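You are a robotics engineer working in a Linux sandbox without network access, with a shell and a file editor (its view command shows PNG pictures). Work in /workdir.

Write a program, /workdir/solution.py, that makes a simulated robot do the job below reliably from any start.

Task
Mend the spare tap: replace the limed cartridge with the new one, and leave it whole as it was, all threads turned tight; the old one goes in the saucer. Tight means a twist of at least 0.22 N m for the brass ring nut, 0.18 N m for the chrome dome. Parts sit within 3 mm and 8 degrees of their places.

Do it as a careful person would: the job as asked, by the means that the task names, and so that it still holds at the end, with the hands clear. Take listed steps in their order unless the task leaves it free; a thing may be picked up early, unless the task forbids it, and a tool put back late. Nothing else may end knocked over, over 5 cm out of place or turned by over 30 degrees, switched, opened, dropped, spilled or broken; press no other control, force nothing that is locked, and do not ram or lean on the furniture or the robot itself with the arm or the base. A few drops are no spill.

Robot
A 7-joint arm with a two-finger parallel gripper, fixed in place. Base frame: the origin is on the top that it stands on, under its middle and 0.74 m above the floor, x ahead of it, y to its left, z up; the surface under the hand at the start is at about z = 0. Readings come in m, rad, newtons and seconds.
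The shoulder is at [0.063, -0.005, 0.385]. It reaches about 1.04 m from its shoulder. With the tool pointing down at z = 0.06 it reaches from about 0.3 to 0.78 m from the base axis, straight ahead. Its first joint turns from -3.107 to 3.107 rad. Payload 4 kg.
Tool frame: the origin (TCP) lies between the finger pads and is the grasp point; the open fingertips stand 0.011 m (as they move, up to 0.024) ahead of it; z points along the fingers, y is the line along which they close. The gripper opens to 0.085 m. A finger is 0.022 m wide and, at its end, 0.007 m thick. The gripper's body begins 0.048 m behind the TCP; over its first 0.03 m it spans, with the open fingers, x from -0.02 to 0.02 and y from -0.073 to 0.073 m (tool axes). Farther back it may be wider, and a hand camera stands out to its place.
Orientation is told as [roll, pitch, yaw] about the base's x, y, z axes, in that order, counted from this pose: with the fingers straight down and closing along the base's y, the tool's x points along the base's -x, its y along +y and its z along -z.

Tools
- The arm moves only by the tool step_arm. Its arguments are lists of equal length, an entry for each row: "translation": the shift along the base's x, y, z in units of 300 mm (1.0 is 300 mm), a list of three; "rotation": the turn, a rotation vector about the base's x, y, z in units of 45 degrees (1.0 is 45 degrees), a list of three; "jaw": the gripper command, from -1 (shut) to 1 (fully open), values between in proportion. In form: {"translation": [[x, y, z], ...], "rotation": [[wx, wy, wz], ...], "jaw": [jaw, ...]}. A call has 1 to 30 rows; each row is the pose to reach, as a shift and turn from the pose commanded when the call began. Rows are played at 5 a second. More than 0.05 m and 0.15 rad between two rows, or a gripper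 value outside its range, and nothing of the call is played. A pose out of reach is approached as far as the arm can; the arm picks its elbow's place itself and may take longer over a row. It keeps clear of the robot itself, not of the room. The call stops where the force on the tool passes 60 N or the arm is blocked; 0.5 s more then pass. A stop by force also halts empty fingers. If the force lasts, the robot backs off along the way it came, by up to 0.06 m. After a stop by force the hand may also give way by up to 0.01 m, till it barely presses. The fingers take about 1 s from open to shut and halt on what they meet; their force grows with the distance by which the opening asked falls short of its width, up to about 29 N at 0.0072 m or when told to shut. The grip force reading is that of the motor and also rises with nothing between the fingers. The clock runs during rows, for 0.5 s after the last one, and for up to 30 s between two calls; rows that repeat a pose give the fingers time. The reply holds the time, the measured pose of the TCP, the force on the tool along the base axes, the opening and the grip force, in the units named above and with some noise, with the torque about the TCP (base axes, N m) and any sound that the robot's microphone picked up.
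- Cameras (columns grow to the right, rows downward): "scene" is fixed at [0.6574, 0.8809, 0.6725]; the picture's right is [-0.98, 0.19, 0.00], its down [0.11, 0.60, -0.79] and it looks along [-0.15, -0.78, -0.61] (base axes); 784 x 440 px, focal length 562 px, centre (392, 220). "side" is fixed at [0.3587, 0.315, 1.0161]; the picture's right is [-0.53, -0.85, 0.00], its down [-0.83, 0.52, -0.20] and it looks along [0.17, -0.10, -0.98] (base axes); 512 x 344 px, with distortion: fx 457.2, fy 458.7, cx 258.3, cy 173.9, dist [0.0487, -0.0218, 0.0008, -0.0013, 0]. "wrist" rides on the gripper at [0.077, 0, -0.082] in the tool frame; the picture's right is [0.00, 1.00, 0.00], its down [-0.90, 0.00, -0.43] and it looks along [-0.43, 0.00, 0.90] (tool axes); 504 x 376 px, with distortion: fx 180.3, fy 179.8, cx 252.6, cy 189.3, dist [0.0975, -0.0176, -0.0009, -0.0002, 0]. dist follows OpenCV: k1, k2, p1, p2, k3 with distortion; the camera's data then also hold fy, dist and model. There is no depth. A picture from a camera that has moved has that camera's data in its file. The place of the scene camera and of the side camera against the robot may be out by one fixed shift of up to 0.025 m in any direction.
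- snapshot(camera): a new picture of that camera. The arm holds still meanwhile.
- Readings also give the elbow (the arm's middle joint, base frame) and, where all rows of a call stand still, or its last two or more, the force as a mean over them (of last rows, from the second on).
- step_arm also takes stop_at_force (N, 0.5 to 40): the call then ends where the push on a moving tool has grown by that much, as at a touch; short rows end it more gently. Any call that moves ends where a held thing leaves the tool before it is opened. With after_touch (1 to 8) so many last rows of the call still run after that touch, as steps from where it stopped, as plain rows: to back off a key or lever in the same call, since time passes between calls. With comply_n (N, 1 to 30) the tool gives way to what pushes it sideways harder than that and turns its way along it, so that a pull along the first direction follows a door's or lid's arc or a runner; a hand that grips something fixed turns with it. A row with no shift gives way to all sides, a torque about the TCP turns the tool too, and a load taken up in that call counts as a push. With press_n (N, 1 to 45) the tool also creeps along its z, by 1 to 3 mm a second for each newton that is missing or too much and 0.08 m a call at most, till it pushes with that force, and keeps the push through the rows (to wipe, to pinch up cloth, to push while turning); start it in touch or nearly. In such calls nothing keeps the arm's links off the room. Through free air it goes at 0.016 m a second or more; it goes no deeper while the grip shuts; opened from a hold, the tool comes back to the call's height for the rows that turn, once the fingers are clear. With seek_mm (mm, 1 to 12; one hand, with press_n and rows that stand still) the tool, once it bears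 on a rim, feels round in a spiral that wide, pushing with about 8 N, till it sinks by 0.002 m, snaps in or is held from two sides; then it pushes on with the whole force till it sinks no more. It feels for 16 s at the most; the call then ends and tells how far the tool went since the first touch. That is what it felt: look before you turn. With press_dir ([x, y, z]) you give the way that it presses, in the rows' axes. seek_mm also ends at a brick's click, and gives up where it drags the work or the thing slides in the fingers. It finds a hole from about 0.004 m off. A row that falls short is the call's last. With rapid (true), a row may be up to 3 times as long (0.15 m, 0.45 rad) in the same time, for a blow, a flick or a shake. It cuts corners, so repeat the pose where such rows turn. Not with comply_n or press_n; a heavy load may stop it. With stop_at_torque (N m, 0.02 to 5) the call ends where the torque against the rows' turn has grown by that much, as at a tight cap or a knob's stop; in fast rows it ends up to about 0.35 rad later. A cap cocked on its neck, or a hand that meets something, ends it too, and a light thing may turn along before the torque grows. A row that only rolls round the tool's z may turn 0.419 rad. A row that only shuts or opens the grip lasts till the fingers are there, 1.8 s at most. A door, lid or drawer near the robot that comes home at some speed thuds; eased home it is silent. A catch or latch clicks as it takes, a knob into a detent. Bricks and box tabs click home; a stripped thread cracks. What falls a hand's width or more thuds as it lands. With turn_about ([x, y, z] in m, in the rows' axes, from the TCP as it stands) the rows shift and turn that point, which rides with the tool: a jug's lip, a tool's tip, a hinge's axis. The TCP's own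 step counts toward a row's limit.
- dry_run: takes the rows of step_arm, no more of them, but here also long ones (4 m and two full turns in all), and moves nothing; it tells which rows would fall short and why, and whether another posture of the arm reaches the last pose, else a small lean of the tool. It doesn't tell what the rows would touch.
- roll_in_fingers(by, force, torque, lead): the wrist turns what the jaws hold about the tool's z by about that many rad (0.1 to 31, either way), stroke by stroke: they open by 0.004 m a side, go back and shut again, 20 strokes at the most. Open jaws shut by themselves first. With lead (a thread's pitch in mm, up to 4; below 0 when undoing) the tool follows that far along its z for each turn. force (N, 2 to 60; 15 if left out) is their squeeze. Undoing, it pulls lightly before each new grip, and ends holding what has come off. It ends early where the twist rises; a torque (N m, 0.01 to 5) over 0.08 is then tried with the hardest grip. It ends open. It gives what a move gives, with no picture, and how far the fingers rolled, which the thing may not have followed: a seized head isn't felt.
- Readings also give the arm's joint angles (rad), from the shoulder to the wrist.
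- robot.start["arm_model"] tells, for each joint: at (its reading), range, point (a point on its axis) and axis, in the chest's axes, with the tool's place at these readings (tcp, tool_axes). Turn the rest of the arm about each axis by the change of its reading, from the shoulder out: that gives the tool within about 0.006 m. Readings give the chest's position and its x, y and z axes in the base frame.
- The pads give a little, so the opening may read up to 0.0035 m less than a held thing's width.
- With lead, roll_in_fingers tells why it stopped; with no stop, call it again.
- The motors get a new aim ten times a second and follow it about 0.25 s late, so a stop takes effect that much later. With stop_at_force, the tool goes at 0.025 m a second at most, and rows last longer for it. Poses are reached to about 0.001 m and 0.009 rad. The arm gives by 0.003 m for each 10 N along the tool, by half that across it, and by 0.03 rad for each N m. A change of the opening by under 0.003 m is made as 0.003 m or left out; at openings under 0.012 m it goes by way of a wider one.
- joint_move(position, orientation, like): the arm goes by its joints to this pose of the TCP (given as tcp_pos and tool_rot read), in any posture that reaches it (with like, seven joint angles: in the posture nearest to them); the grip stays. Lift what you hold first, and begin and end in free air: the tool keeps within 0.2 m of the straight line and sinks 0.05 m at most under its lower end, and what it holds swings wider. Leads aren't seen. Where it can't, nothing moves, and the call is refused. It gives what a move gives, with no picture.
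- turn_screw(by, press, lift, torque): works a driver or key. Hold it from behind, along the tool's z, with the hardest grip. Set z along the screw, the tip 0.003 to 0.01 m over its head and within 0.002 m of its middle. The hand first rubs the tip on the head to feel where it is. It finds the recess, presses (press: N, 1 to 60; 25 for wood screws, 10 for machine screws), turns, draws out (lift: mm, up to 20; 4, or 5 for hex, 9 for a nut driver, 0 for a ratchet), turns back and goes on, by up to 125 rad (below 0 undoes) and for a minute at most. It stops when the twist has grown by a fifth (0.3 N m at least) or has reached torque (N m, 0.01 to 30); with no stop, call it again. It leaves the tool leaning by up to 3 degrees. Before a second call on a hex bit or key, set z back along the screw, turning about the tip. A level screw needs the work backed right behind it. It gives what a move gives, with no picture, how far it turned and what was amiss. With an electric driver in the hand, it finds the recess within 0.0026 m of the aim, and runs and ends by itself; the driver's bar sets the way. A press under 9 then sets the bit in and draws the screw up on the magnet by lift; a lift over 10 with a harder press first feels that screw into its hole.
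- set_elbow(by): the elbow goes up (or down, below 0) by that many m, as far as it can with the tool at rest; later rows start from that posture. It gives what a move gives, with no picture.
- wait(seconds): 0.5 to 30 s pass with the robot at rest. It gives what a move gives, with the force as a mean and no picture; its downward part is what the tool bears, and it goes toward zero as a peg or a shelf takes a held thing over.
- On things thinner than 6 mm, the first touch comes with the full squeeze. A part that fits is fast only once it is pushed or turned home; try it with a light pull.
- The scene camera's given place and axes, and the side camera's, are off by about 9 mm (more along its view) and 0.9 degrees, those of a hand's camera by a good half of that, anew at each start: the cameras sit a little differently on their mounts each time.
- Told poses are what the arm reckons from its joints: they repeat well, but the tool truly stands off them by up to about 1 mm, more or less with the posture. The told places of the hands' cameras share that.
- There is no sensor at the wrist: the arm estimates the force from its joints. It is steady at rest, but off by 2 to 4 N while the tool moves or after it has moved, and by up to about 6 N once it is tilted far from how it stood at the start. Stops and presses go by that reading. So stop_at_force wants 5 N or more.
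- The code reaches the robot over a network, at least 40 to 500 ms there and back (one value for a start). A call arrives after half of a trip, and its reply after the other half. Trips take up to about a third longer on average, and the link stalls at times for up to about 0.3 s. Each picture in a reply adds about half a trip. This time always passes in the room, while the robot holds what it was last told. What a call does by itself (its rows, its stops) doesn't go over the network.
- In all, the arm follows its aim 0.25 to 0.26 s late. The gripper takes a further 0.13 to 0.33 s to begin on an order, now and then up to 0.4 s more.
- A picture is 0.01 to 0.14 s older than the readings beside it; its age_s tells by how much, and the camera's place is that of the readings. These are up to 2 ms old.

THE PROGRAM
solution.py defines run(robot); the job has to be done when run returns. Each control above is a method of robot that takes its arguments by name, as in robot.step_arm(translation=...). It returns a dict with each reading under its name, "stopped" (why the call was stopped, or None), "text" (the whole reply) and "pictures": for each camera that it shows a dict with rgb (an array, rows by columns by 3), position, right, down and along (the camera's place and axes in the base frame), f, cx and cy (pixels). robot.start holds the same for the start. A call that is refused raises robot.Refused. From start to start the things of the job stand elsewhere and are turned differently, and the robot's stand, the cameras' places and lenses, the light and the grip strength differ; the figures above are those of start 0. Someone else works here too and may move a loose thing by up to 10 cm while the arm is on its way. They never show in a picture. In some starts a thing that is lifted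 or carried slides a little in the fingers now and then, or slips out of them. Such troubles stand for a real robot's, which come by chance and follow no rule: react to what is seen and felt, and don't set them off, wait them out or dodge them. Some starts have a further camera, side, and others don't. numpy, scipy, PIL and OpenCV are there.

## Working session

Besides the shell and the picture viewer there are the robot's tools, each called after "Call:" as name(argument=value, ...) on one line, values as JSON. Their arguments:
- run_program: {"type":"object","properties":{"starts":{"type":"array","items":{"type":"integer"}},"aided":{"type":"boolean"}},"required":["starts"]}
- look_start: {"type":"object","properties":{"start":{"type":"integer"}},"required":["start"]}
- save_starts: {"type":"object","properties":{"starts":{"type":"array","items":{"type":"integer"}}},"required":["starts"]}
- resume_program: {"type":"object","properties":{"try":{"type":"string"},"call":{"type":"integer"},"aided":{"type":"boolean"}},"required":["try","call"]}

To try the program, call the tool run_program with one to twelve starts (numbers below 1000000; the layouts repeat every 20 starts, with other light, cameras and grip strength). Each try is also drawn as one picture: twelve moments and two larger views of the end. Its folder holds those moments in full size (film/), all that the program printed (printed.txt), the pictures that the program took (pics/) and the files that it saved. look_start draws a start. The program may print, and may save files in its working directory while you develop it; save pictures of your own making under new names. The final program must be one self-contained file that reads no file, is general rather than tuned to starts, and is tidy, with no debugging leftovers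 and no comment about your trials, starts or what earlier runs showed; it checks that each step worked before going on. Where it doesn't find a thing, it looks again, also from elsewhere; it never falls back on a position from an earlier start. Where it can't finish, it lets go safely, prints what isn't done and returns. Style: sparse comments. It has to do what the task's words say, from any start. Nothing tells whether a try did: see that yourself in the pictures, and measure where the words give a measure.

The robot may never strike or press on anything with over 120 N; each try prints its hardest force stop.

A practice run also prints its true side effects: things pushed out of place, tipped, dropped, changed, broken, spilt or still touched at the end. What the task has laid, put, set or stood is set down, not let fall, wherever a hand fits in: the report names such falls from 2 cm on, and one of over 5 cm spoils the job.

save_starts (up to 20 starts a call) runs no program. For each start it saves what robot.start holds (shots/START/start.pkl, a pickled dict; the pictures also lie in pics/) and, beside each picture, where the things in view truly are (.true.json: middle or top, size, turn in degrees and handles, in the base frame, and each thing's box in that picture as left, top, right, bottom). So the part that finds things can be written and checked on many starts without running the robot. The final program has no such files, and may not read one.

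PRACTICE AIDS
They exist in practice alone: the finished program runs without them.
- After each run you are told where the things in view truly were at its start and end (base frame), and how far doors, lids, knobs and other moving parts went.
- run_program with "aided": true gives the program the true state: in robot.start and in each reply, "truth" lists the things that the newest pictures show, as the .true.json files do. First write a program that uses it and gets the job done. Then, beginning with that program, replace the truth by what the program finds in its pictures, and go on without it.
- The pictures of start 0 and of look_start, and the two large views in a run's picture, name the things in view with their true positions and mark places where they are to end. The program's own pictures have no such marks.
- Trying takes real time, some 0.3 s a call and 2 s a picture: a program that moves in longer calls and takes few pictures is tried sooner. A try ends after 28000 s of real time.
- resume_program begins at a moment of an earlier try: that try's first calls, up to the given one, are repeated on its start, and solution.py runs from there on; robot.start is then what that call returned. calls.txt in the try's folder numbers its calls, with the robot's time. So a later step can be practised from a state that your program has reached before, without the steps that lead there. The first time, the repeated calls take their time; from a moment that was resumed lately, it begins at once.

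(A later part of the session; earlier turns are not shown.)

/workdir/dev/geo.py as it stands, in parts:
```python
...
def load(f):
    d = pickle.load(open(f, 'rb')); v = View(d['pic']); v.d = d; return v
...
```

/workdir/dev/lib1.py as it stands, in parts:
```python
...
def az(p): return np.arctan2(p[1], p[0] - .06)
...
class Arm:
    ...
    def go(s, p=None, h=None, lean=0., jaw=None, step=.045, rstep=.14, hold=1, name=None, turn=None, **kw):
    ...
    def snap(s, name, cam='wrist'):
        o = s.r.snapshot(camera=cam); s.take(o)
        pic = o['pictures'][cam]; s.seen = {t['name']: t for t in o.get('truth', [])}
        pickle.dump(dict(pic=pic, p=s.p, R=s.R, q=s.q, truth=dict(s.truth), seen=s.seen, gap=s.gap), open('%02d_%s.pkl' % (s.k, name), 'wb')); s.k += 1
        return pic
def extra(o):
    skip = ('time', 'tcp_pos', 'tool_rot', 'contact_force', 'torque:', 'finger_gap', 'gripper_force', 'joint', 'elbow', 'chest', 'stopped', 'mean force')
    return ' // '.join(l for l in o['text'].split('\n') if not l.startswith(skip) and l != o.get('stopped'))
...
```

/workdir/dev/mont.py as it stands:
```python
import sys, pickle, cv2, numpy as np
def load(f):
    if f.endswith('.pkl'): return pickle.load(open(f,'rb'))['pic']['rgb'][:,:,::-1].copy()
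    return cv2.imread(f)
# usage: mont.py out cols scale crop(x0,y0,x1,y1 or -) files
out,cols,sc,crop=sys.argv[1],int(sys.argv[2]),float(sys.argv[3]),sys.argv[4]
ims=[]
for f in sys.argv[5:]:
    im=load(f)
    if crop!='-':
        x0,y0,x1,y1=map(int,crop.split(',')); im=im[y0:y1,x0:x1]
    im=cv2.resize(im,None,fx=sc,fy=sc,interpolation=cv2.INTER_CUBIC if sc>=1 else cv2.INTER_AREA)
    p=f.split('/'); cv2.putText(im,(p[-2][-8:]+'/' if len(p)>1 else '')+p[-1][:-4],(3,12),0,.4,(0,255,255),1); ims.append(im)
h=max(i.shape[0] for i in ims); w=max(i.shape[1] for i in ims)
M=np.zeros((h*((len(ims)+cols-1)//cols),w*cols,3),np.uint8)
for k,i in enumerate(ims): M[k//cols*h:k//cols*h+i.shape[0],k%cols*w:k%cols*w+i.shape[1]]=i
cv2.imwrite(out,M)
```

View /tmp/a.png

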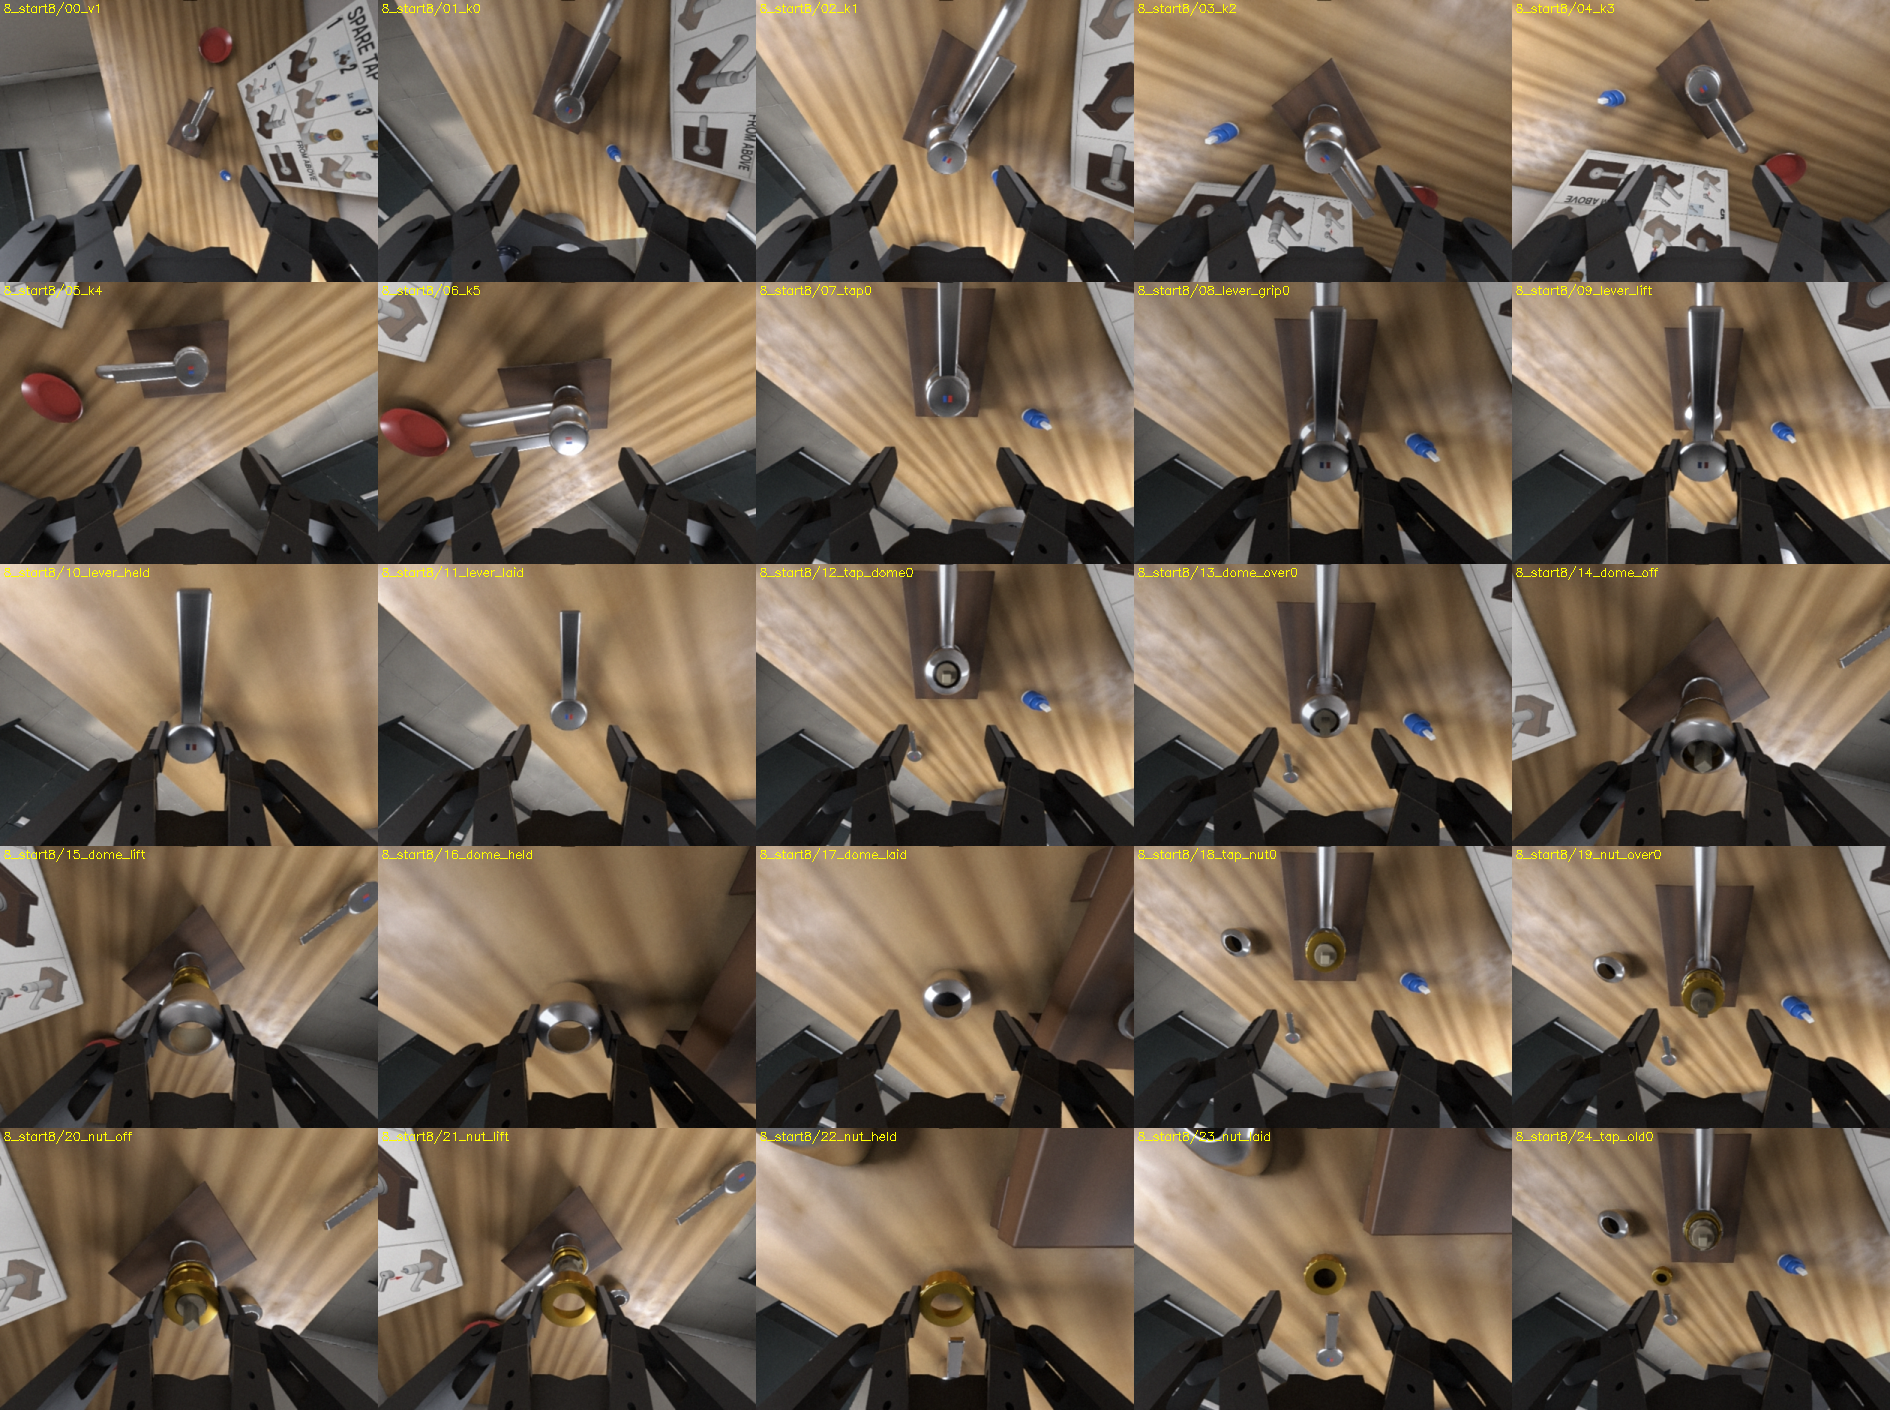

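```bash
cd /workdir; python3 dev/mont.py /tmp/a.png 7 0.8 85,30,420,330 $(ls runs/008_start8/*.pkl | tail -43 | head -42)
```

```text
(no output)
```

View /tmp/a.png

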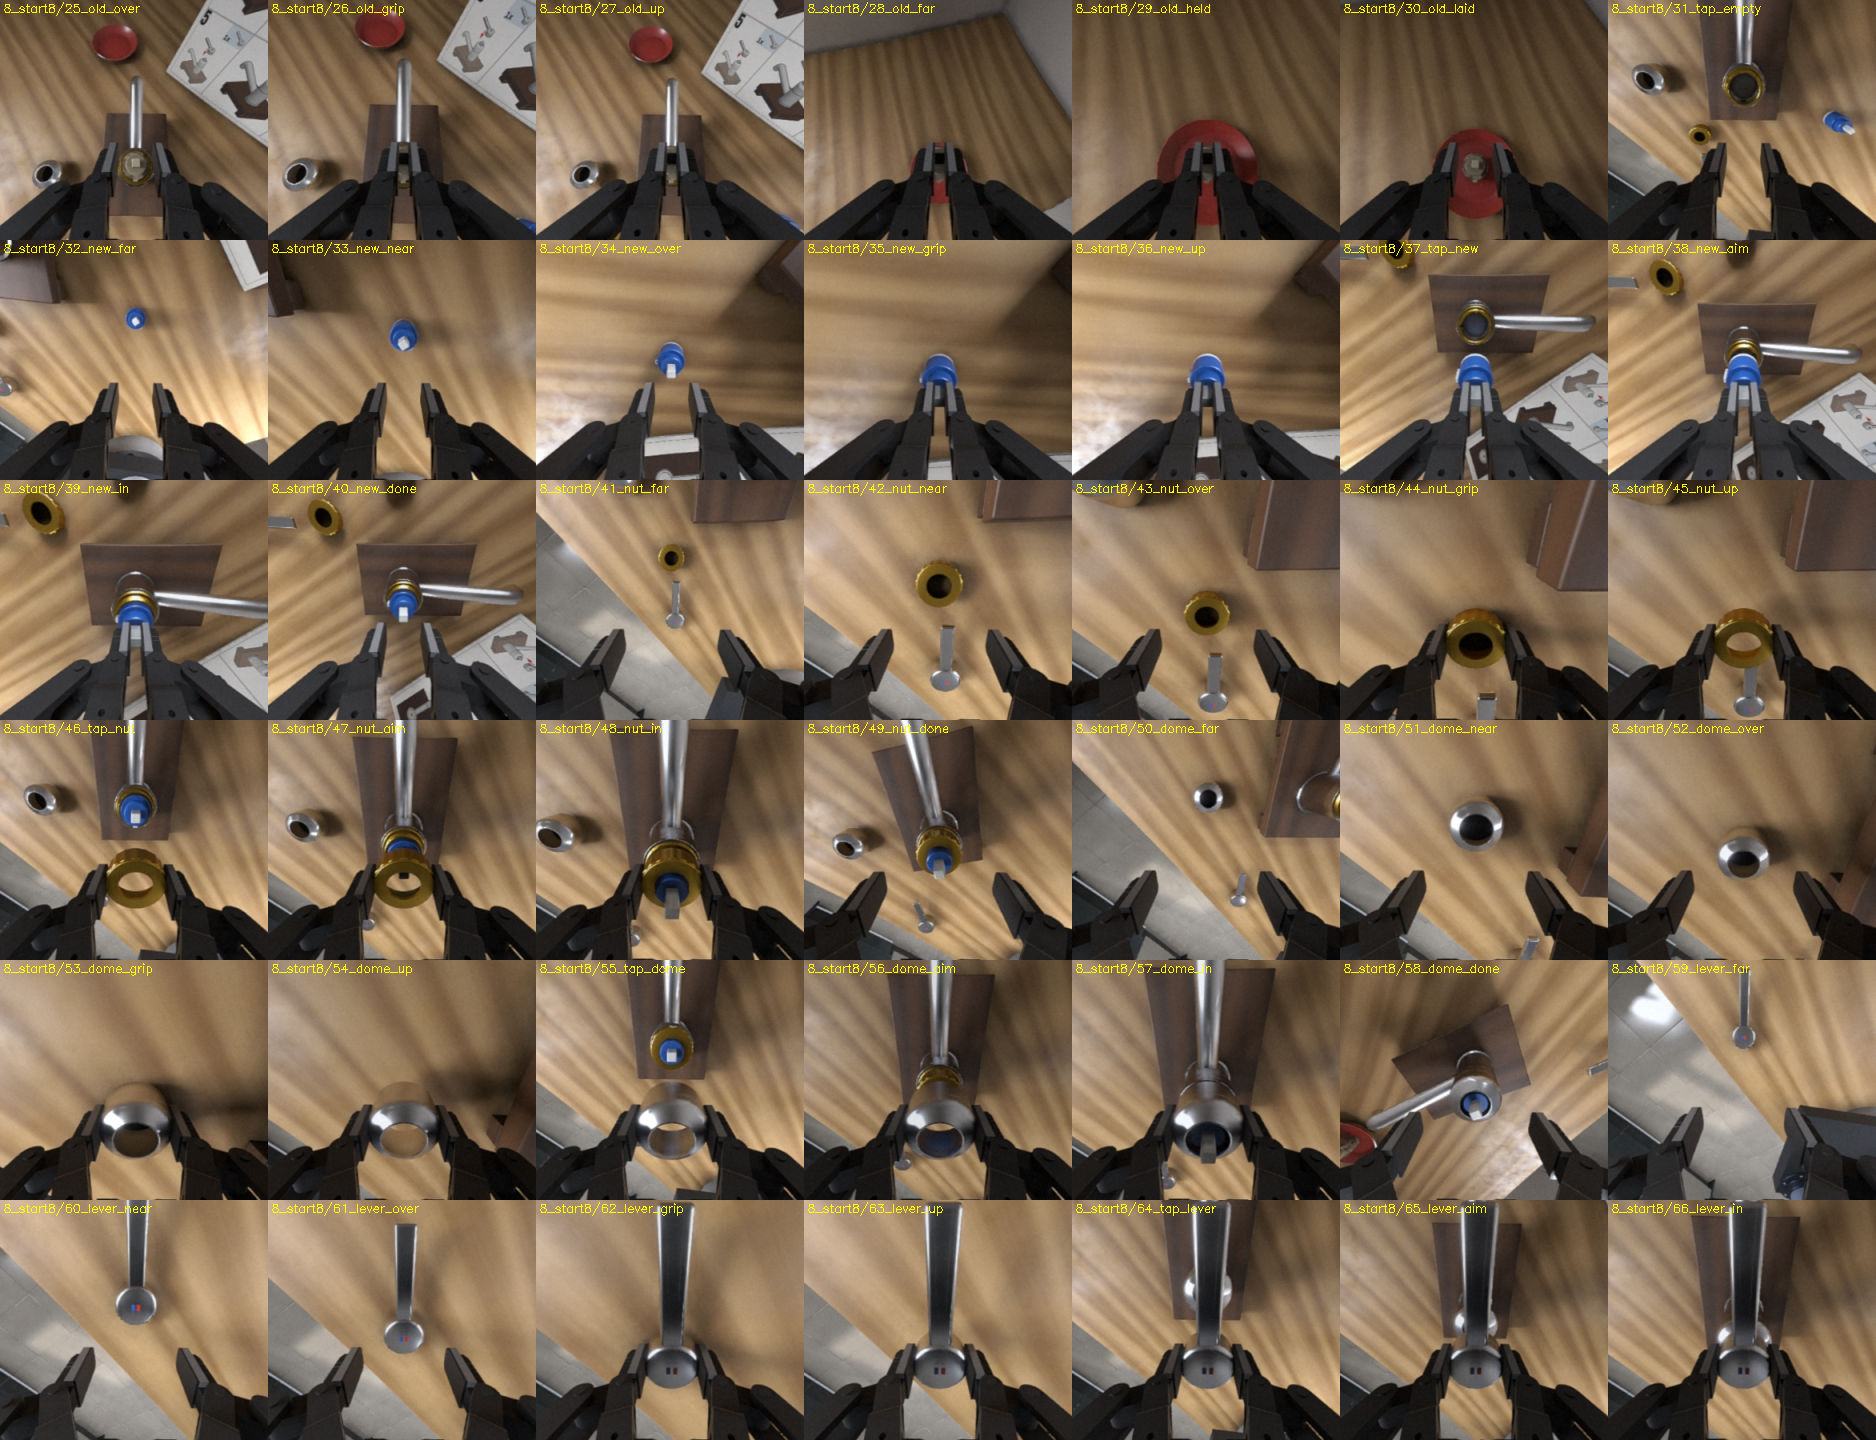

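```bash
cd /workdir; for s in 6 9 12; do echo == $s; grep -v "^\[" runs/008_start$s/printed.txt | cut -c1-360 | head -30; done; sed -n 1,60p runs/008_start6/calls.txt | cut -c1-200
```

```text
== 6
jm t 12.8 [0.456  0.1342 0.4501] rot [0.003, 0.438, -2.815] F [ 0.2  2.2 -1.2] T [-0.42, -0.01, 0.01] gap 0.0851 q7 0.026  
{'nut': array([0.3679, 0.2243, 0.    ]), 'dome': array([0.4168, 0.3492, 0.    ]), 'lever': array([0.5609, 0.3985, 0.    ])}
grip t 40.3 [0.5126 0.1522 0.1811] rot [0.0, 0.002, -2.167] F [0.61, 1.16, -1.09] T [-0.12, -0.02, 0.0] gap 0.0421 q7 0.098  
None t 42.4 [0.5134 0.1522 0.1882] rot [0.0, 0.002, -2.167] F [0.  0.9 0.7] T [0.02, -0.16, 0.27] gap 0.0421 q7 0.108  heard: pop
   T lever_lift chrome lever ((0.533, 0.183, 0.231), -124.0, 0) tcp [0.5128 0.1528 0.2389] gap 0.0421 t None
   T lever_held chrome lever ((0.582, 0.428, 0.028), -124.0, 0) tcp [0.5615 0.3979 0.0357] gap 0.0421 t None
down t 50.5 [0.5611 0.3984 0.0243] rot [0.0, 0.002, -2.167] F [-0.9  1.1  2.4] T [-0.27, -0.17, 0.25] gap 0.0421 q7 -0.068 stopped in row 2: the force on the tool changed by as much a 
   T lever_laid chrome lever ((0.582, 0.429, 0.016), -124.0, 0) tcp [0.5608 0.3982 0.0694] gap 0.0683 t None
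roll t 128.0 [0.513  0.1532 0.1469] rot [-0.007, 0.0, 0.806] F [-0.29, 0.58, 0.64] T [0.03, -0.3, 0.15] gap 0.0665 q7 2.798  fingers rolled: -12.409 // strokes: 6
roll t 198.1 [0.5133 0.1519 0.151 ] rot [0.007, -0.01, -1.194] F [-1.13, 0.38, 0.26] T [-0.21, -0.2, 0.25] gap 0.0667 q7 1.155  fingers rolled: -7.47 // strokes: 7
roll t 263.3 [0.5134 0.1532 0.1559] rot [0.003, -0.009, -1.241] F [0.86, -0.54, -1.08] T [0.05, 0.04, 0.25] gap 0.0672 q7 1.143  fingers rolled: -6.266 // strokes: 8
roll t 327.4 [0.5137 0.1524 0.1614] rot [0.004, -0.01, -1.3] F [-0.18, 0.4, -0.36] T [0.19, -0.24, 0.16] gap 0.0672 q7 1.112 it turns too hard, or the strokes slip, at about 0.69 N m fingers rolled: -5.533 // strokes: 8
   T dome_off spare tap body ((0.538, 0.191, 0.067), -121.0, 0) tcp [0.5137 0.1524 0.1614] gap 0.0672 t None
   T dome_off brass ring nut ((0.514, 0.151, 0.134), -121.0, 0) tcp [0.5137 0.1524 0.1614] gap 0.0672 t None
   T dome_off chrome dome ((0.514, 0.151, 0.14), 52.0, 0) tcp [0.5137 0.1524 0.1614] gap 0.0672 t None
   T dome_off limed cartridge ((0.513, 0.15, 0.139), -121.0, 0) tcp [0.5137 0.1524 0.1614] gap 0.0672 t None
down t 336.0 [0.4169 0.3492 0.022 ] rot [0.002, -0.003, -2.16] F [0.6 0.7 0.4] T [0.09, 0.03, 0.04] gap 0.0672 q7 -0.047  
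roll t 411.5 [0.5137 0.151  0.1546] rot [0.0, 0.002, -2.639] F [-1.18, 1.9, 0.92] T [-0.2, -0.19, 0.08] gap 0.0676 q7 0.089  fingers rolled: -5.829 // strokes: 7
roll t 449.6 [0.5141 0.1515 0.1573] rot [0.005, 0.005, -1.623] F [-0.21, -0.18, 0.53] T [0.1, -0.26, 0.21] gap 0.0672 q7 0.871 it turns too hard, or the strokes slip, at about 0.66 N m fingers rolled: -3.7 // strokes: 5
   T nut_off chrome dome ((0.514, 0.15, 0.14), 49.0, 0) tcp [0.5141 0.1515 0.1573] gap 0.0672 t None
down t 457.7 [0.368  0.2244 0.0186] rot [-0.002, -0.002, -2.17] F [ 0.  -0.1  1.3] T [0.04, -0.24, 0.23] gap 0.0667 q7 0.068  
grip t 470.5 [0.5087 0.1413 0.1811] rot [0.004, 0.782, -2.091] F [-0.3, -1.33, 4.97] T [0.08, -0.02, 0.21] gap 0.0087 q7 1.306  
STOP stopped in row 4: the held thing left the tool; the commanded pose is now the measured one
   T old_up spare tap body ((0.52, 0.16, 0.067), -122.0, 0) tcp [0.5099 0.142  0.2265] gap 0.0 t None
   T old_up brass ring nut ((0.495, 0.121, 0.134), -122.0, 0) tcp [0.5099 0.142  0.2265] gap 0.0 t None
   T old_up chrome dome ((0.495, 0.121, 0.14), 48.0, 0) tcp [0.5099 0.142  0.2265] gap 0.0 t None
   T old_up limed cartridge ((0.494, 0.12, 0.139), -122.0, 0) tcp [0.5099 0.142  0.2265] gap 0.0 t None
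down t 480.2 [0.6858 0.4056 0.0718] rot [0.0, 0.782, -2.566] F [ 0.5 -0.8 -1.5] T [0.11, -0.04, 0.42] gap 0.0 q7 0.833  
grip t 500.0 [0.3658 0.115  0.0744] rot [0.002, -0.005, -1.016] F [-0.61, 0.1, -0.19] T [0.03, -0.26, 0.17] gap 0.0087 q7 1.655  
   T new_up new cartridge ((0.365, 0.113, 0.073), -148.0, 0) tcp [0.3654 0.1147 0.1143] gap 0.0087 t None
== 9
jm t 9.7 [0.4339 0.2877 0.4495] rot [0.0, 0.442, -2.483] F [1.1 0.1 0.3] T [-0.26, 0.15, 0.13] gap 0.0851 q7 -0.01  
{'nut': array([0.3323, 0.3871, 0.    ]), 'dome': array([0.431 , 0.4864, 0.    ]), 'lever': array([0.2051, 0.3443, 0.    ])}
grip t 34.1 [0.4802 0.3234 0.182 ] rot [0.002, 0.002, -2.74] F [0.57, -0.02, 0.65] T [0.15, -0.01, 0.15] gap 0.0419 q7 -0.899  
None t 35.9 [0.4804 0.3235 0.1893] rot [0.002, 0.0, -2.74] F [-1.3 -0.7 -0.5] T [0.31, -0.27, 0.03] gap 0.0419 q7 -0.892  heard: pop
   T lever_lift chrome lever ((0.515, 0.339, 0.231), -157.0, 0) tcp [0.4806 0.3241 0.2397] gap 0.0419 t None
   T lever_held chrome lever ((0.239, 0.358, 0.028), -157.0, 0) tcp [0.2043 0.3437 0.037 ] gap 0.0419 t None
down t 43.8 [0.2047 0.3437 0.0248] rot [0.002, 0.0, -2.74] F [-0.7 -0.7  1.6] T [0.01, 0.08, 0.05] gap 0.0419 q7 -2.021 stopped in row 2: the force on the tool changed by as much a 
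   T lever_laid chrome lever ((0.239, 0.358, 0.016), -157.0, 0) tcp [0.2049 0.3441 0.0702] gap 0.0678 t None
roll t 125.3 [0.4811 0.3239 0.1496] rot [-0.004, -0.009, 1.096] F [-0.21, 0.79, 0.45] T [0.02, 0.1, 0.02] gap 0.0659 q7 2.84  fingers rolled: -13.282 // strokes: 6
roll t 157.9 [0.4824 0.3243 0.1502] rot [-0.002, 0.017, -2.352] F [0.0, 0.32, -0.2] T [-0.06, 0.2, 0.12] gap 0.0669 q7 -0.07 it turns too hard, or the strokes slip, at about 1.25 N m fingers rolled: -0.716 // strokes: 3
   T dome_off chrome dome ((0.481, 0.324, 0.14), -119.0, 0) tcp [0.4824 0.3243 0.1502] gap 0.0669 t None
down t 165.4 [0.4312 0.4869 0.0216] rot [0.004, -0.004, -2.735] F [0.5 0.2 0.3] T [0.1, 0.15, 0.11] gap 0.0669 q7 -0.614  
roll t 249.8 [0.4808 0.3251 0.1548] rot [0.004, -0.012, -1.532] F [0.86, 0.5, 1.08] T [0.06, 0.25, 0.16] gap 0.0669 q7 0.644 it turns too hard, or the strokes slip, at about 1.07 N m fingers rolled: -7.383 // strokes: 9
down t 258.1 [0.3322 0.3869 0.0185] rot [-0.002, -0.001, -2.74] F [0.7 1.2 0.6] T [-0.15, 0.22, 0.1] gap 0.0669 q7 -0.656  
grip t 270.6 [0.4727 0.32   0.1823] rot [0.0, 0.784, -2.738] F [0.66, 1.34, 4.06] T [-0.36, 0.13, 0.1] gap 0.009 q7 -0.689  
   T old_up spare tap body ((0.506, 0.335, 0.102), -157.0, 11) tcp [0.4728 0.3207 0.2263] gap 0.009 t None
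   T old_up brass ring nut ((0.476, 0.322, 0.177), -157.0, 11) tcp [0.4728 0.3207 0.2263] gap 0.009 t None
   T old_up chrome dome ((0.477, 0.322, 0.183), -117.0, 11) tcp [0.4728 0.3207 0.2263] gap 0.009 t None
   T old_up limed cartridge ((0.475, 0.322, 0.182), -157.0, 11) tcp [0.4728 0.3207 0.2263] gap 0.009 t None
   T old_far spare tap body ((0.749, 0.485, 0.085), -145.0, 20) tcp [0.7346 0.4742 0.213 ] gap 0.009 t None
   T old_far brass ring nut ((0.732, 0.473, 0.163), -144.0, 20) tcp [0.7346 0.4742 0.213 ] gap 0.009 t None
   T old_far chrome dome ((0.734, 0.474, 0.169), -104.0, 20) tcp [0.7346 0.4742 0.213 ] gap 0.009 t None
   T old_far limed cartridge ((0.733, 0.473, 0.169), -145.0, 20) tcp [0.7346 0.4742 0.213 ] gap 0.009 t None
   T old_far scrap ((0.838, 0.548, 0.005), -132.0, None) tcp [0.7346 0.4742 0.213 ] gap 0.009 t None
   T old_far saucer ((0.838, 0.548, 0.011), -132.0, 0) tcp [0.7346 0.4742 0.213 ] gap 0.009 t None
None t 277.0 [0.8339 0.5432 0.2008] rot [0.0, 0.844, -2.538] F [-6.2  0.  -1.7] T [-0.6, 0.28, -0.17] gap 0.009 q7 -0.23 stopped in row 5: the force on the tool passed its limit at  stops so far: 1, the hardest at 62 N
Traceback (most recent call last):
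== 12
jm t 10.4 [0.5261 0.258  0.4495] rot [0.007, 0.439, -2.63] F [ 0.5  0.2 -0.6] T [0.05, 0.11, -0.44] gap 0.0853 q7 0.103  
{'nut': array([0.4292, 0.3477, 0.    ]), 'dome': array([0.5263, 0.4485, 0.    ]), 'lever': array([0.332 , 0.2469, 0.    ])}
grip t 37.8 [0.5794 0.2866 0.1817] rot [-0.005, 0.001, 2.753] F [0.72, 0.16, -0.65] T [0.08, -0.06, -0.1] gap 0.0421 q7 -1.127  
None t 40.1 [0.5788 0.2866 0.1888] rot [-0.004, 0.001, 2.753] F [ 0.3 -0.7 -0.3] T [0.32, 0.14, -0.11] gap 0.0421 q7 -1.124  heard: pop
   T lever_lift chrome lever ((0.612, 0.273, 0.231), 158.0, 0) tcp [0.5795 0.2867 0.2391] gap 0.0421 t None
   T lever_held chrome lever ((0.365, 0.233, 0.028), 158.0, 0) tcp [0.3324 0.2463 0.0365] gap 0.0421 t None
down t 49.0 [0.332  0.2464 0.0246] rot [-0.004, 0.001, 2.753] F [-1.2 -0.5  0.7] T [0.08, -0.21, -0.22] gap 0.0421 q7 -1.649 stopped in row 2: the force on the tool changed by as much a 
   T lever_laid chrome lever ((0.365, 0.233, 0.016), 158.0, 0) tcp [0.3326 0.247  0.0702] gap 0.068 t None
roll t 128.6 [0.5783 0.2867 0.1541] rot [-0.002, 0.0, 0.668] F [-0.5  0.4 -1.4] T [-0.11, -0.17, -0.36] gap 0.0529 q7 2.772 it has come off its thread and is still held fingers rolled: -13.631 // strokes: 6
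   T dome_off chrome dome ((0.578, 0.286, 0.145), -141.0, 0) tcp [0.5783 0.2867 0.1541] gap 0.0529 t None
   T dome_lift chrome dome ((0.578, 0.287, 0.195), -141.0, 0) tcp [0.5778 0.2869 0.204 ] gap 0.0529 t None
   T dome_held chrome dome ((0.527, 0.448, 0.03), -22.0, 0) tcp [0.5264 0.4482 0.0391] gap 0.0529 t None
down t 143.4 [0.527  0.449  0.0277] rot [0.0, -0.002, 2.761] F [-0.2 -0.6  1.4] T [0.01, -0.12, -0.09] gap 0.0529 q7 -1.155 stopped in row 2: the force on the tool changed by as much a 
   T dome_laid chrome dome ((0.527, 0.449, 0.019), -22.0, 0) tcp [0.5258 0.4484 0.0706] gap 0.0813 t None
roll t 217.4 [0.5783 0.2873 0.1501] rot [-0.003, -0.012, 0.654] F [0.09, -0.44, -0.64] T [0.02, -0.09, -0.37] gap 0.0707 q7 2.779  fingers rolled: -13.614 // strokes: 5
roll t 281.6 [0.5781 0.2866 0.1528] rot [0.021, -0.002, -1.334] F [-0.15, 0.3, 0.32] T [0.22, -0.12, -0.33] gap 0.0713 q7 1.047  fingers rolled: -7.47 // strokes: 5
roll t 365.5 [0.5773 0.2871 0.155 ] rot [-0.004, 0.03, 2.925] F [-0.91, -0.38, 0.36] T [0.12, -0.04, -0.05] gap 0.0716 q7 -0.644  fingers rolled: -7.435 // strokes: 9
roll t 440.9 [0.5768 0.2858 0.1601] rot [-0.012, -0.018, 0.644] F [-0.06, 0.01, -1.01] T [0.0, 0.06, -0.12] gap 0.0721 q7 2.779  fingers rolled: -10.315 // strokes: 8
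   T nut_off brass ring nut ((0.578, 0.286, 0.138), -140.0, 0) tcp [0.5768 0.2858 0.1601] gap 0.0721 t None
down t 455.8 [0.4288 0.3479 0.0186] rot [-0.003, 0.0, 2.757] F [ 0.5 -0.1 -0.3] T [0.17, -0.15, -0.21] gap 0.0721 q7 -0.972  
grip t 470.8 [0.5744 0.2787 0.1814] rot [0.004, 0.78, -1.949] F [-0.37, -1.0, -0.23] T [0.18, -0.11, -0.08] gap 0.0092 q7 0.614  
   T old_grip limed cartridge ((0.577, 0.287, 0.139), 158.0, 1) tcp [0.5744 0.2787 0.1814] gap 0.0092 t None
   T old_up spare tap body ((0.613, 0.269, 0.067), 160.0, 0) tcp [0.5743 0.2782 0.2267] gap 0.0092 t None
   T old_up brass ring nut ((0.576, 0.284, 0.179), -141.0, 6) tcp [0.5743 0.2782 0.2267] gap 0.0092 t None
   T old_up limed cartridge ((0.575, 0.284, 0.184), 158.0, 6) tcp [0.5743 0.2782 0.2267] gap 0.0092 t None
   T old_far brass ring nut ((0.774, 0.4, 0.188), 180.0, 6) tcp [0.7683 0.3974 0.2354] gap 0.0092 t None
   T old_far limed cartridge ((0.773, 0.401, 0.193), 119.0, 6) tcp [0.7683 0.3974 0.2354] gap 0.0092 t None
   T old_held brass ring nut ((0.773, 0.4, 0.047), 180.0, 6) tcp [0.768  0.3969 0.0951] gap 0.0092 t None
   T old_held limed cartridge ((0.773, 0.401, 0.053), 119.0, 6) tcp [0.768  0.3969 0.0951] gap 0.0092 t None
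down t 479.4 [0.7684 0.3967 0.0814] rot [0.0, 0.782, -2.635] F [ 0.6 -1.9  0.8] T [0.15, -0.15, -0.28] gap 0.0092 q7 -0.072 stopped in row 1: the force on the tool changed by as much a 
1 1.2 s step_arm
2 3.8 s step_arm
3 12.8 s joint_move
4 12.9 s snapshot
5 14.6 s step_arm
6 14.8 s snapshot
7 16.3 s step_arm
8 16.4 s snapshot
9 19.1 s step_arm
10 19.2 s snapshot
11 20.6 s step_arm
12 20.7 s snapshot
13 25.2 s step_arm
14 28.3 s step_arm
15 28.4 s snapshot
16 29.8 s step_arm
17 29.9 s snapshot
18 34.4 s step_arm
19 35.5 s step_arm
20 35.6 s snapshot
21 36.8 s step_arm
22 37.8 s step_arm
23 40.3 s step_arm
24 40.4 s snapshot
25 42.4 s step_arm
26 43.6 s step_arm
27 43.8 s snapshot
28 44.9 s step_arm
29 46.9 s step_arm
30 48.8 s step_arm
31 48.9 s snapshot
32 50.5 s step_arm
33 51.9 s step_arm
34 53.2 s step_arm
35 53.3 s snapshot
36 55.1 s step_arm
37 57.3 s step_arm
38 57.5 s snapshot
39 58.8 s step_arm
40 59.0 s snapshot
41 60.3 s step_arm
42 128.0 s roll_in_fingers
43 198.1 s roll_in_fingers
44 263.3 s roll_in_fingers
45 327.4 s roll_in_fingers
46 327.6 s snapshot
47 328.9 s step_arm
48 329.0 s snapshot
49 330.1 s step_arm
50 332.4 s step_arm
51 334.3 s step_arm
52 334.4 s snapshot
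53 336.0 s step_arm
54 337.9 s step_arm
55 339.1 s step_arm
56 339.3 s snapshot
57 341.0 s step_arm
58 343.1 s step_arm
59 343.2 s snapshot
60 344.5 s step_arm
```

```bash
cd /workdir; cat > dev/exp1.py <<'EOF'
def run(robot):
    a = Arm(robot); T = a.truth
    c = a.p.copy(); A = az(c)
    def st(n):
        t = [x for x in a.o.get('truth', []) if 'dome' in x['name']]
        print(n, 't', a.o['time'], 'p', a.p, 'F', a.o.get('mean force', a.F), 'Tz', a.o['torque'][2], 'gap', a.gap, 'q7 %.2f' % a.q[6], (a.o['stopped'] or '')[:70], extra(a.o))
    def tru():
        a.snap('x'); print('     ', [(k[:8], t['centre'], t['yaw']) for k, t in a.seen.items() if 'dome' in k or 'body' in k])
    z = c[2]
    for s in range(4):
        a.go(np.r_[c[:2], z], A - 2.6, jaw=.75, hold=2); st('open')
        a.go(jaw=-1, hold=5); st('shut')
        for k in range(5):
            z += .0015 / 6.28 * 1.04
            a.go(np.r_[c[:2], z], turn=1.04, hold=2); st('turn')
        tru()
        for k in range(2):
            a.go(np.r_[c[:2], z + .001 * (k + 1)], hold=3); st('pull')
        a.go(np.r_[c[:2], z], hold=1)
        a.go(jaw=.75, hold=3)
EOF
cat dev/lib1.py dev/exp1.py > solution.py
```

```text
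(no output)
```

Call:
resume_program(try="008_start6", call=41, aided=true)

```text
start 6: the program ran to its end; ended at 175 s after 55 calls; force stops 0; side effects: none; picture: runs/009_start6/film.png
truly, at the start (base frame, m): spare tap body middle [0.539, 0.192, 0.067], turned -124.0 degrees; new cartridge middle [0.365, 0.114, 0.033], turned -148.0 degrees; chrome dome middle [0.513, 0.153, 0.137], turned -124.0 degrees; chrome lever middle [0.533, 0.183, 0.173], turned -124.0 degrees; scrap top [0.693, 0.41, 0.005], turned -141.0 degrees
truly, at the end (base frame, m): spare tap body middle [0.539, 0.191, 0.067], turned -124.0 degrees; new cartridge middle [0.365, 0.114, 0.033], turned -148.0 degrees; brass ring nut middle [0.513, 0.153, 0.134], turned -124.0 degrees; chrome dome middle [0.513, 0.152, 0.14], turned -12.0 degrees; chrome lever middle [0.582, 0.429, 0.016], turned -124.0 degrees; limed cartridge middle [0.512, 0.151, 0.139], turned -124.0 degrees; scrap top [0.693, 0.41, 0.005], turned -141.0 degrees; spare tap leaflet middle [0.618, -0.041, 0.133], turned -134.0 degrees; saucer middle [0.693, 0.41, 0.011], turned -141.0 degrees
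 100.3 p [0.5131 0.1529 0.1461] F [0.65, 0.96, 0.4] Tz 0.02 gap 0.0541 q7 -0.69  
turn t 102.9 p [0.5134 0.1533 0.1464] F [1.57, 1.6, -0.39] Tz 0.03 gap 0.0541 q7 0.24  
turn t 105.6 p [0.5133 0.1538 0.1466] F [2.52, 2.75, 0.0] Tz -0.08 gap 0.0541 q7 1.13  
turn t 108.2 p [0.5129 0.1536 0.1469] F [0.57, 1.62, 0.18] Tz -0.01 gap 0.0541 q7 1.97  
turn t 110.9 p [0.5125 0.1531 0.1471] F [-0.42, 3.95, 1.31] Tz 0.08 gap 0.0541 q7 2.78  
      [('spare ta', [0.539, 0.192, 0.067], -124.0), ('chrome d', [0.513, 0.153, 0.14], 113.0)]
pull t 112.6 p [0.5125 0.1531 0.1471] F [-0.1, 4.31, -0.63] Tz 0.07 gap 0.0541 q7 2.78  
pull t 114.0 p [0.5125 0.1531 0.1471] F [0.49, 4.55, -2.52] Tz 0.08 gap 0.0541 q7 2.78  
open t 124.0 p [0.5123 0.1523 0.147 ] F [0.88, 0.58, 0.7] Tz 0.13 gap 0.0752 q7 -1.59  
shut t 126.5 p [0.5121 0.1527 0.1472] F [-0.2, 0.06, 1.06] Tz 0.0 gap 0.0536 q7 -1.60  
turn t 129.1 p [0.5131 0.1524 0.1472] F [2.47, 2.51, 0.06] Tz 0.06 gap 0.0536 q7 -0.59  
turn t 131.8 p [0.5138 0.1531 0.1477] F [4.3, 2.63, -0.52] Tz 0.17 gap 0.0536 q7 0.40  
turn t 134.4 p [0.5134 0.1541 0.1477] F [3.36, 2.75, 1.09] Tz 0.17 gap 0.0536 q7 1.35  
turn t 137.1 p [0.5125 0.1541 0.1476] F [-0.21, 3.09, -0.96] Tz 0.28 gap 0.0536 q7 2.25  
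turn t 139.7 p [0.512  0.1529 0.1478] F [-1.08, 5.15, 1.05] Tz 0.13 gap 0.0536 q7 2.98  
      [('spare ta', [0.539, 0.192, 0.067], -124.0), ('chrome d', [0.513, 0.152, 0.14], 51.0)]
pull t 141.4 p [0.512  0.1529 0.1481] F [-1.36, 5.23, -1.15] Tz 0.14 gap 0.0536 q7 2.96  
pull t 142.8 p [0.5125 0.1528 0.1496] F [-1.19, 1.87, 1.13] Tz 0.02 gap 0.0536 q7 2.93  
open t 152.8 p [0.5125 0.1522 0.1478] F [-0.04, 0.53, -0.02] Tz 0.04 gap 0.0747 q7 -1.57  
shut t 155.3 p [0.5125 0.1524 0.148 ] F [-0.34, 1.51, 0.33] Tz 0.03 gap 0.0531 q7 -1.57  
turn t 157.9 p [0.5129 0.1522 0.1481] F [0.11, 0.43, -0.35] Tz 0.3 gap 0.0531 q7 -0.54  
turn t 160.6 p [0.5132 0.153  0.1479] F [3.52, 2.12, -0.1] Tz 0.1 gap 0.0531 q7 0.48  
turn t 163.2 p [0.5132 0.1538 0.1482] F [2.68, 0.65, 0.81] Tz 0.2 gap 0.0531 q7 1.48  
turn t 165.9 p [0.5125 0.1539 0.1479] F [-1.17, 3.09, 1.21] Tz 0.02 gap 0.0531 q7 2.46  
turn t 168.5 p [0.5123 0.1531 0.1486] F [-0.4, 3.01, -0.53] Tz 0.14 gap 0.0531 q7 3.06  
      [('spare ta', [0.539, 0.192, 0.067], -124.0), ('chrome d', [0.513, 0.152, 0.141], -11.0)]
pull t 170.2 p [0.512  0.153  0.1493] F [-0.01, 3.41, -0.07] Tz 0.1 gap 0.0531 q7 3.04  
pull t 171.7 p [0.5123 0.1526 0.1501] F [-1.04, 2.65, -0.22] Tz -0.05 gap 0.0531 q7 3.02
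```

```bash
cd /workdir; head -22 runs/009_start6/printed.txt; grep -n -i "torque\|twist" runs/008_start8/printed.txt | head -3 | cut -c1-100; python3 - <<'EOF'
import pickle
d=pickle.load(open('runs/008_start8/49_nut_done.pkl','rb'))
for k,t in d['truth'].items(): print(t)
EOF
```

```text
open t 66.8 p [0.5128 0.1527 0.1447] F [-0.09, 1.24, 1.21] Tz 0.08 gap 0.0743 q7 -2.42  
shut t 69.3 p [0.5125 0.1529 0.1448] F [-0.94, 1.44, 2.19] Tz 0.09 gap 0.0536 q7 -2.42  
turn t 71.9 p [0.513  0.1527 0.145 ] F [0.26, 1.01, 0.95] Tz 0.22 gap 0.0536 q7 -1.64  
turn t 74.6 p [0.5135 0.1529 0.1451] F [3.38, 1.47, -0.81] Tz -0.02 gap 0.0536 q7 -0.85  
turn t 77.2 p [0.5133 0.1532 0.1453] F [3.28, 1.79, 0.3] Tz 0.13 gap 0.0536 q7 -0.04  
turn t 79.9 p [0.5129 0.1534 0.1454] F [0.51, 4.1, 0.41] Tz 0.23 gap 0.0536 q7 0.84  
turn t 82.5 p [0.5126 0.1531 0.1456] F [0.59, 3.85, -0.64] Tz 0.04 gap 0.0536 q7 1.75  
      [('spare ta', [0.539, 0.192, 0.067], -124.0), ('chrome d', [0.513, 0.153, 0.138], 174.0)]
pull t 84.2 p [0.5126 0.153  0.1456] F [1.12, 4.29, -2.69] Tz 0.04 gap 0.0536 q7 1.75  
pull t 85.7 p [0.5126 0.153  0.1457] F [1.64, 4.62, -4.75] Tz 0.06 gap 0.0536 q7 1.75  
open t 95.2 p [0.513  0.1527 0.1455] F [-0.27, -0.05, 1.22] Tz 0.14 gap 0.0747 q7 -1.66  
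shut t 97.6 p [0.5127 0.1532 0.146 ] F [-0.8, 0.01, 0.34] Tz 0.08 gap 0.0541 q7 -1.66  
turn t 100.3 p [0.5131 0.1529 0.1461] F [0.65, 0.96, 0.4] Tz 0.02 gap 0.0541 q7 -0.69  
turn t 102.9 p [0.5134 0.1533 0.1464] F [1.57, 1.6, -0.39] Tz 0.03 gap 0.0541 q7 0.24  
turn t 105.6 p [0.5133 0.1538 0.1466] F [2.52, 2.75, 0.0] Tz -0.08 gap 0.0541 q7 1.13  
turn t 108.2 p [0.5129 0.1536 0.1469] F [0.57, 1.62, 0.18] Tz -0.01 gap 0.0541 q7 1.97  
turn t 110.9 p [0.5125 0.1531 0.1471] F [-0.42, 3.95, 1.31] Tz 0.08 gap 0.0541 q7 2.78  
      [('spare ta', [0.539, 0.192, 0.067], -124.0), ('chrome d', [0.513, 0.153, 0.14], 113.0)]
pull t 112.6 p [0.5125 0.1531 0.1471] F [-0.1, 4.31, -0.63] Tz 0.07 gap 0.0541 q7 2.78  
pull t 114.0 p [0.5125 0.1531 0.1471] F [0.49, 4.55, -2.52] Tz 0.08 gap 0.0541 q7 2.78  
open t 124.0 p [0.5123 0.1523 0.147 ] F [0.88, 0.58, 0.7] Tz 0.13 gap 0.0752 q7 -1.59  
shut t 126.5 p [0.5121 0.1527 0.1472] F [-0.2, 0.06, 1.06] Tz 0.0 gap 0.0536 q7 -1.60  
42:roll t 450.7 [0.4898 0.2907 0.1472] rot [0.002, -0.009, 3.084] F [0.43, -1.24, -0.75] T [0.37, 0.
50:roll t 532.3 [0.4896 0.2907 0.1461] rot [-0.008, -0.004, 1.307] F [0.5, 0.03, -1.33] T [0.04, -0.
{'name': 'spare tap body', 'centre': [0.536, 0.298, 0.067], 'size': [0.244, 0.13, 0.134], 'yaw': -171.0, 'tilt': 0, 'foot_top_z': [0.0, 0.134]}
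{'name': 'new cartridge', 'centre': [0.488, 0.29, 0.139], 'size': [0.038, 0.035, 0.066], 'yaw': -171.0, 'tilt': 0, 'foot_top_z': [0.106, 0.172]}
{'name': 'chrome dome', 'centre': [0.456, 0.458, 0.019], 'size': [0.053, 0.053, 0.038], 'yaw': 9.0, 'tilt': 0, 'foot_top_z': [0.0, 0.038]}
{'name': 'chrome lever', 'centre': [0.253, 0.344, 0.016], 'size': [0.115, 0.042, 0.032], 'yaw': -171.0, 'tilt': 0, 'foot_top_z': [0.0, 0.032]}
{'name': 'scrap', 'top': [0.818, 0.402, 0.005], 'size': [0.073, 0.073], 'yaw': -160.0}
{'name': 'spare tap leaflet', 'centre': [0.713, 0.024, 0.133], 'size': [0.42, 0.193, 0.265], 'yaw': -126.0, 'tilt': 0, 'foot_top_z': [0.0, 0.265]}
{'name': 'saucer', 'centre': [0.818, 0.402, 0.011], 'size': [0.124, 0.121, 0.022], 'yaw': -160.0, 'tilt': 0, 'foot_top_z': [0.0, 0.022]}
{'name': 'brass ring nut', 'centre': [0.49, 0.291, 0.134], 'size': [0.047, 0.047, 0.02], 'yaw': -4.0, 'tilt': 0, 'foot_top_z': [0.124, 0.143]}
{'name': 'limed cartridge', 'centre': [0.819, 0.402, 0.038], 'size': [0.038, 0.035, 0.066], 'yaw': -152.0, 'tilt': 0, 'foot_top_z': [0.005, 0.071]}
```

```bash
cd /workdir; grep -n roll runs/008_start8/calls.txt; cat > dev/exp2.py <<'EOF'
def run(robot):
    a = Arm(robot); T = a.truth
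    c = a.p.copy(); A = az(c)
    def st(n):
        o = a.o; h = np.degrees(np.arctan2(a.R[0, 1], -a.R[1, 1]))
        s = '%s p %s F %s Tz %.2f gap %.4f h %.1f q7 %.2f %s %s' % (n, a.p, a.F, o['torque'][2], a.gap, h, a.q[6], (o['stopped'] or '')[:70], extra(o))
        o = robot.snapshot(camera='wrist')
        print(s, [(t['name'][:3], t['centre'][2], t['yaw']) for t in o['truth'] if 'nut' in t['name'] or 'body' in t['name']])
    a.jaw = .75
    a.go(c, A + 1.5, hold=2); st('open')
    a.go(turn=-.2, hold=3); st('free')
    a.go(jaw=-1, hold=6); st('shut')
    for k in range(22):
        a.go(turn=-.04, hold=3); st('turn')
    a.go(jaw=.75, hold=6); st('open')
EOF
cat dev/lib1.py dev/exp2.py > solution.py
```

```text
41:41 124.9 s roll_in_fingers
60:60 220.7 s roll_in_fingers
61:61 258.1 s roll_in_fingers
138:138 411.4 s roll_in_fingers
139:139 450.7 s roll_in_fingers
163:163 532.3 s roll_in_fingers
```

Call:
resume_program(try="008_start8", call=139, aided=true)

```text
start 8: the program ran to its end; ended at 500 s after 52 calls; force stops 0; side effects: none; picture: runs/010_start8/film.png
truly, at the start (base frame, m): spare tap body middle [0.536, 0.298, 0.067], turned -171.0 degrees; new cartridge middle [0.432, 0.084, 0.033], turned -134.0 degrees; chrome dome middle [0.49, 0.291, 0.137], turned -171.0 degrees; chrome lever middle [0.526, 0.296, 0.173], turned -171.0 degrees; scrap top [0.818, 0.402, 0.005], turned -160.0 degrees
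truly, at the end (base frame, m): spare tap body middle [0.536, 0.298, 0.067], turned -172.0 degrees; new cartridge middle [0.488, 0.29, 0.139], turned -172.0 degrees; brass ring nut middle [0.49, 0.291, 0.133], turned -16.0 degrees; chrome dome middle [0.456, 0.458, 0.019], turned 9.0 degrees; chrome lever middle [0.253, 0.344, 0.016], turned -171.0 degrees; limed cartridge middle [0.819, 0.402, 0.038], turned -152.0 degrees; scrap top [0.818, 0.402, 0.005], turned -160.0 degrees; spare tap leaflet middle [0.713, 0.024, 0.133], turned -126.0 degrees; saucer middle [0.818, 0.402, 0.011], turned -160.0 degrees
 F [-1.2 -1.  -1.6] Tz 0.84 gap 0.0476 h 98.0 q7 0.76   [('spa', 0.067, -171.0), ('bra', 0.133, -13.0)]
turn p [0.4896 0.2908 0.1472] F [-1.8 -0.8 -1.5] Tz 0.99 gap 0.0476 h 95.7 q7 0.73   [('spa', 0.067, -172.0), ('bra', 0.133, -14.0)]
turn p [0.4896 0.2911 0.1474] F [ 0.7  1.9 -2.2] Tz 0.79 gap 0.0481 h 93.6 q7 0.70   [('spa', 0.067, -172.0), ('bra', 0.133, -14.0)]
turn p [0.4896 0.2909 0.1475] F [-0.7  0.6 -2.3] Tz 0.41 gap 0.0481 h 91.2 q7 0.67   [('spa', 0.067, -172.0), ('bra', 0.133, -15.0)]
turn p [0.4897 0.2914 0.1477] F [-0.7  0.8 -2.7] Tz 0.80 gap 0.0484 h 88.8 q7 0.64   [('spa', 0.067, -172.0), ('bra', 0.133, -15.0)]
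turn p [0.4895 0.2905 0.1477] F [-2.1 -0.3 -2.1] Tz 0.48 gap 0.0484 h 86.3 q7 0.60   [('spa', 0.067, -172.0), ('bra', 0.133, -15.0)]
turn p [0.4895 0.2905 0.1477] F [-1.1 -1.4 -1. ] Tz 0.34 gap 0.0484 h 83.9 q7 0.56   [('spa', 0.067, -172.0), ('bra', 0.133, -15.0)]
turn p [0.4896 0.2909 0.1478] F [-0.4 -0.2 -0.7] Tz 0.37 gap 0.0481 h 81.4 q7 0.53   [('spa', 0.067, -172.0), ('bra', 0.133, -15.0)]
turn p [0.4895 0.2906 0.1477] F [ 1.7  0.2 -1.7] Tz -0.37 gap 0.0481 h 78.6 q7 0.49   [('spa', 0.067, -172.0), ('bra', 0.133, -15.0)]
turn p [0.4895 0.2906 0.1476] F [ 1.5 -0.5 -1.1] Tz -0.12 gap 0.0476 h 76.5 q7 0.47   [('spa', 0.067, -172.0), ('bra', 0.133, -15.0)]
turn p [0.4895 0.2905 0.1475] F [-0.4 -0.2  0.3] Tz 0.77 gap 0.0476 h 74.9 q7 0.44   [('spa', 0.067, -172.0), ('bra', 0.133, -15.0)]
turn p [0.4896 0.2907 0.1474] F [-0.6  0.1 -1.1] Tz 1.04 gap 0.0476 h 73.1 q7 0.42   [('spa', 0.067, -172.0), ('bra', 0.133, -15.0)]
turn p [0.4895 0.2904 0.1473] F [ 0.7 -1.  -3.1] Tz 0.70 gap 0.0481 h 70.6 q7 0.38   [('spa', 0.067, -172.0), ('bra', 0.133, -16.0)]
turn p [0.4896 0.2907 0.1472] F [-0.3 -0.5 -2.6] Tz 0.75 gap 0.0481 h 68.2 q7 0.35   [('spa', 0.067, -172.0), ('bra', 0.133, -16.0)]
turn p [0.4897 0.2909 0.1474] F [-0.4 -0.7 -2.2] Tz 0.35 gap 0.0484 h 66.1 q7 0.32   [('spa', 0.067, -172.0), ('bra', 0.133, -16.0)]
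turn p [0.4897 0.2908 0.1472] F [-1.4  0.7 -1.9] Tz 0.17 gap 0.0484 h 63.2 q7 0.28   [('spa', 0.067, -172.0), ('bra', 0.133, -16.0)]
turn p [0.4898 0.291  0.1471] F [-1.1  0.1 -0.1] Tz 0.59 gap 0.0484 h 60.8 q7 0.25   [('spa', 0.067, -172.0), ('bra', 0.133, -16.0)]
turn p [0.4897 0.2908 0.1472] F [-2.  -0.6 -0.9] Tz 0.42 gap 0.0481 h 58.0 q7 0.21   [('spa', 0.067, -172.0), ('bra', 0.133, -16.0)]
open p [0.4898 0.2909 0.1473] F [-1.8 -0.9 -1.2] Tz 0.07 gap 0.0744 h 57.9 q7 0.21   [('spa', 0.067, -172.0), ('bra', 0.133, -16.0)]
```

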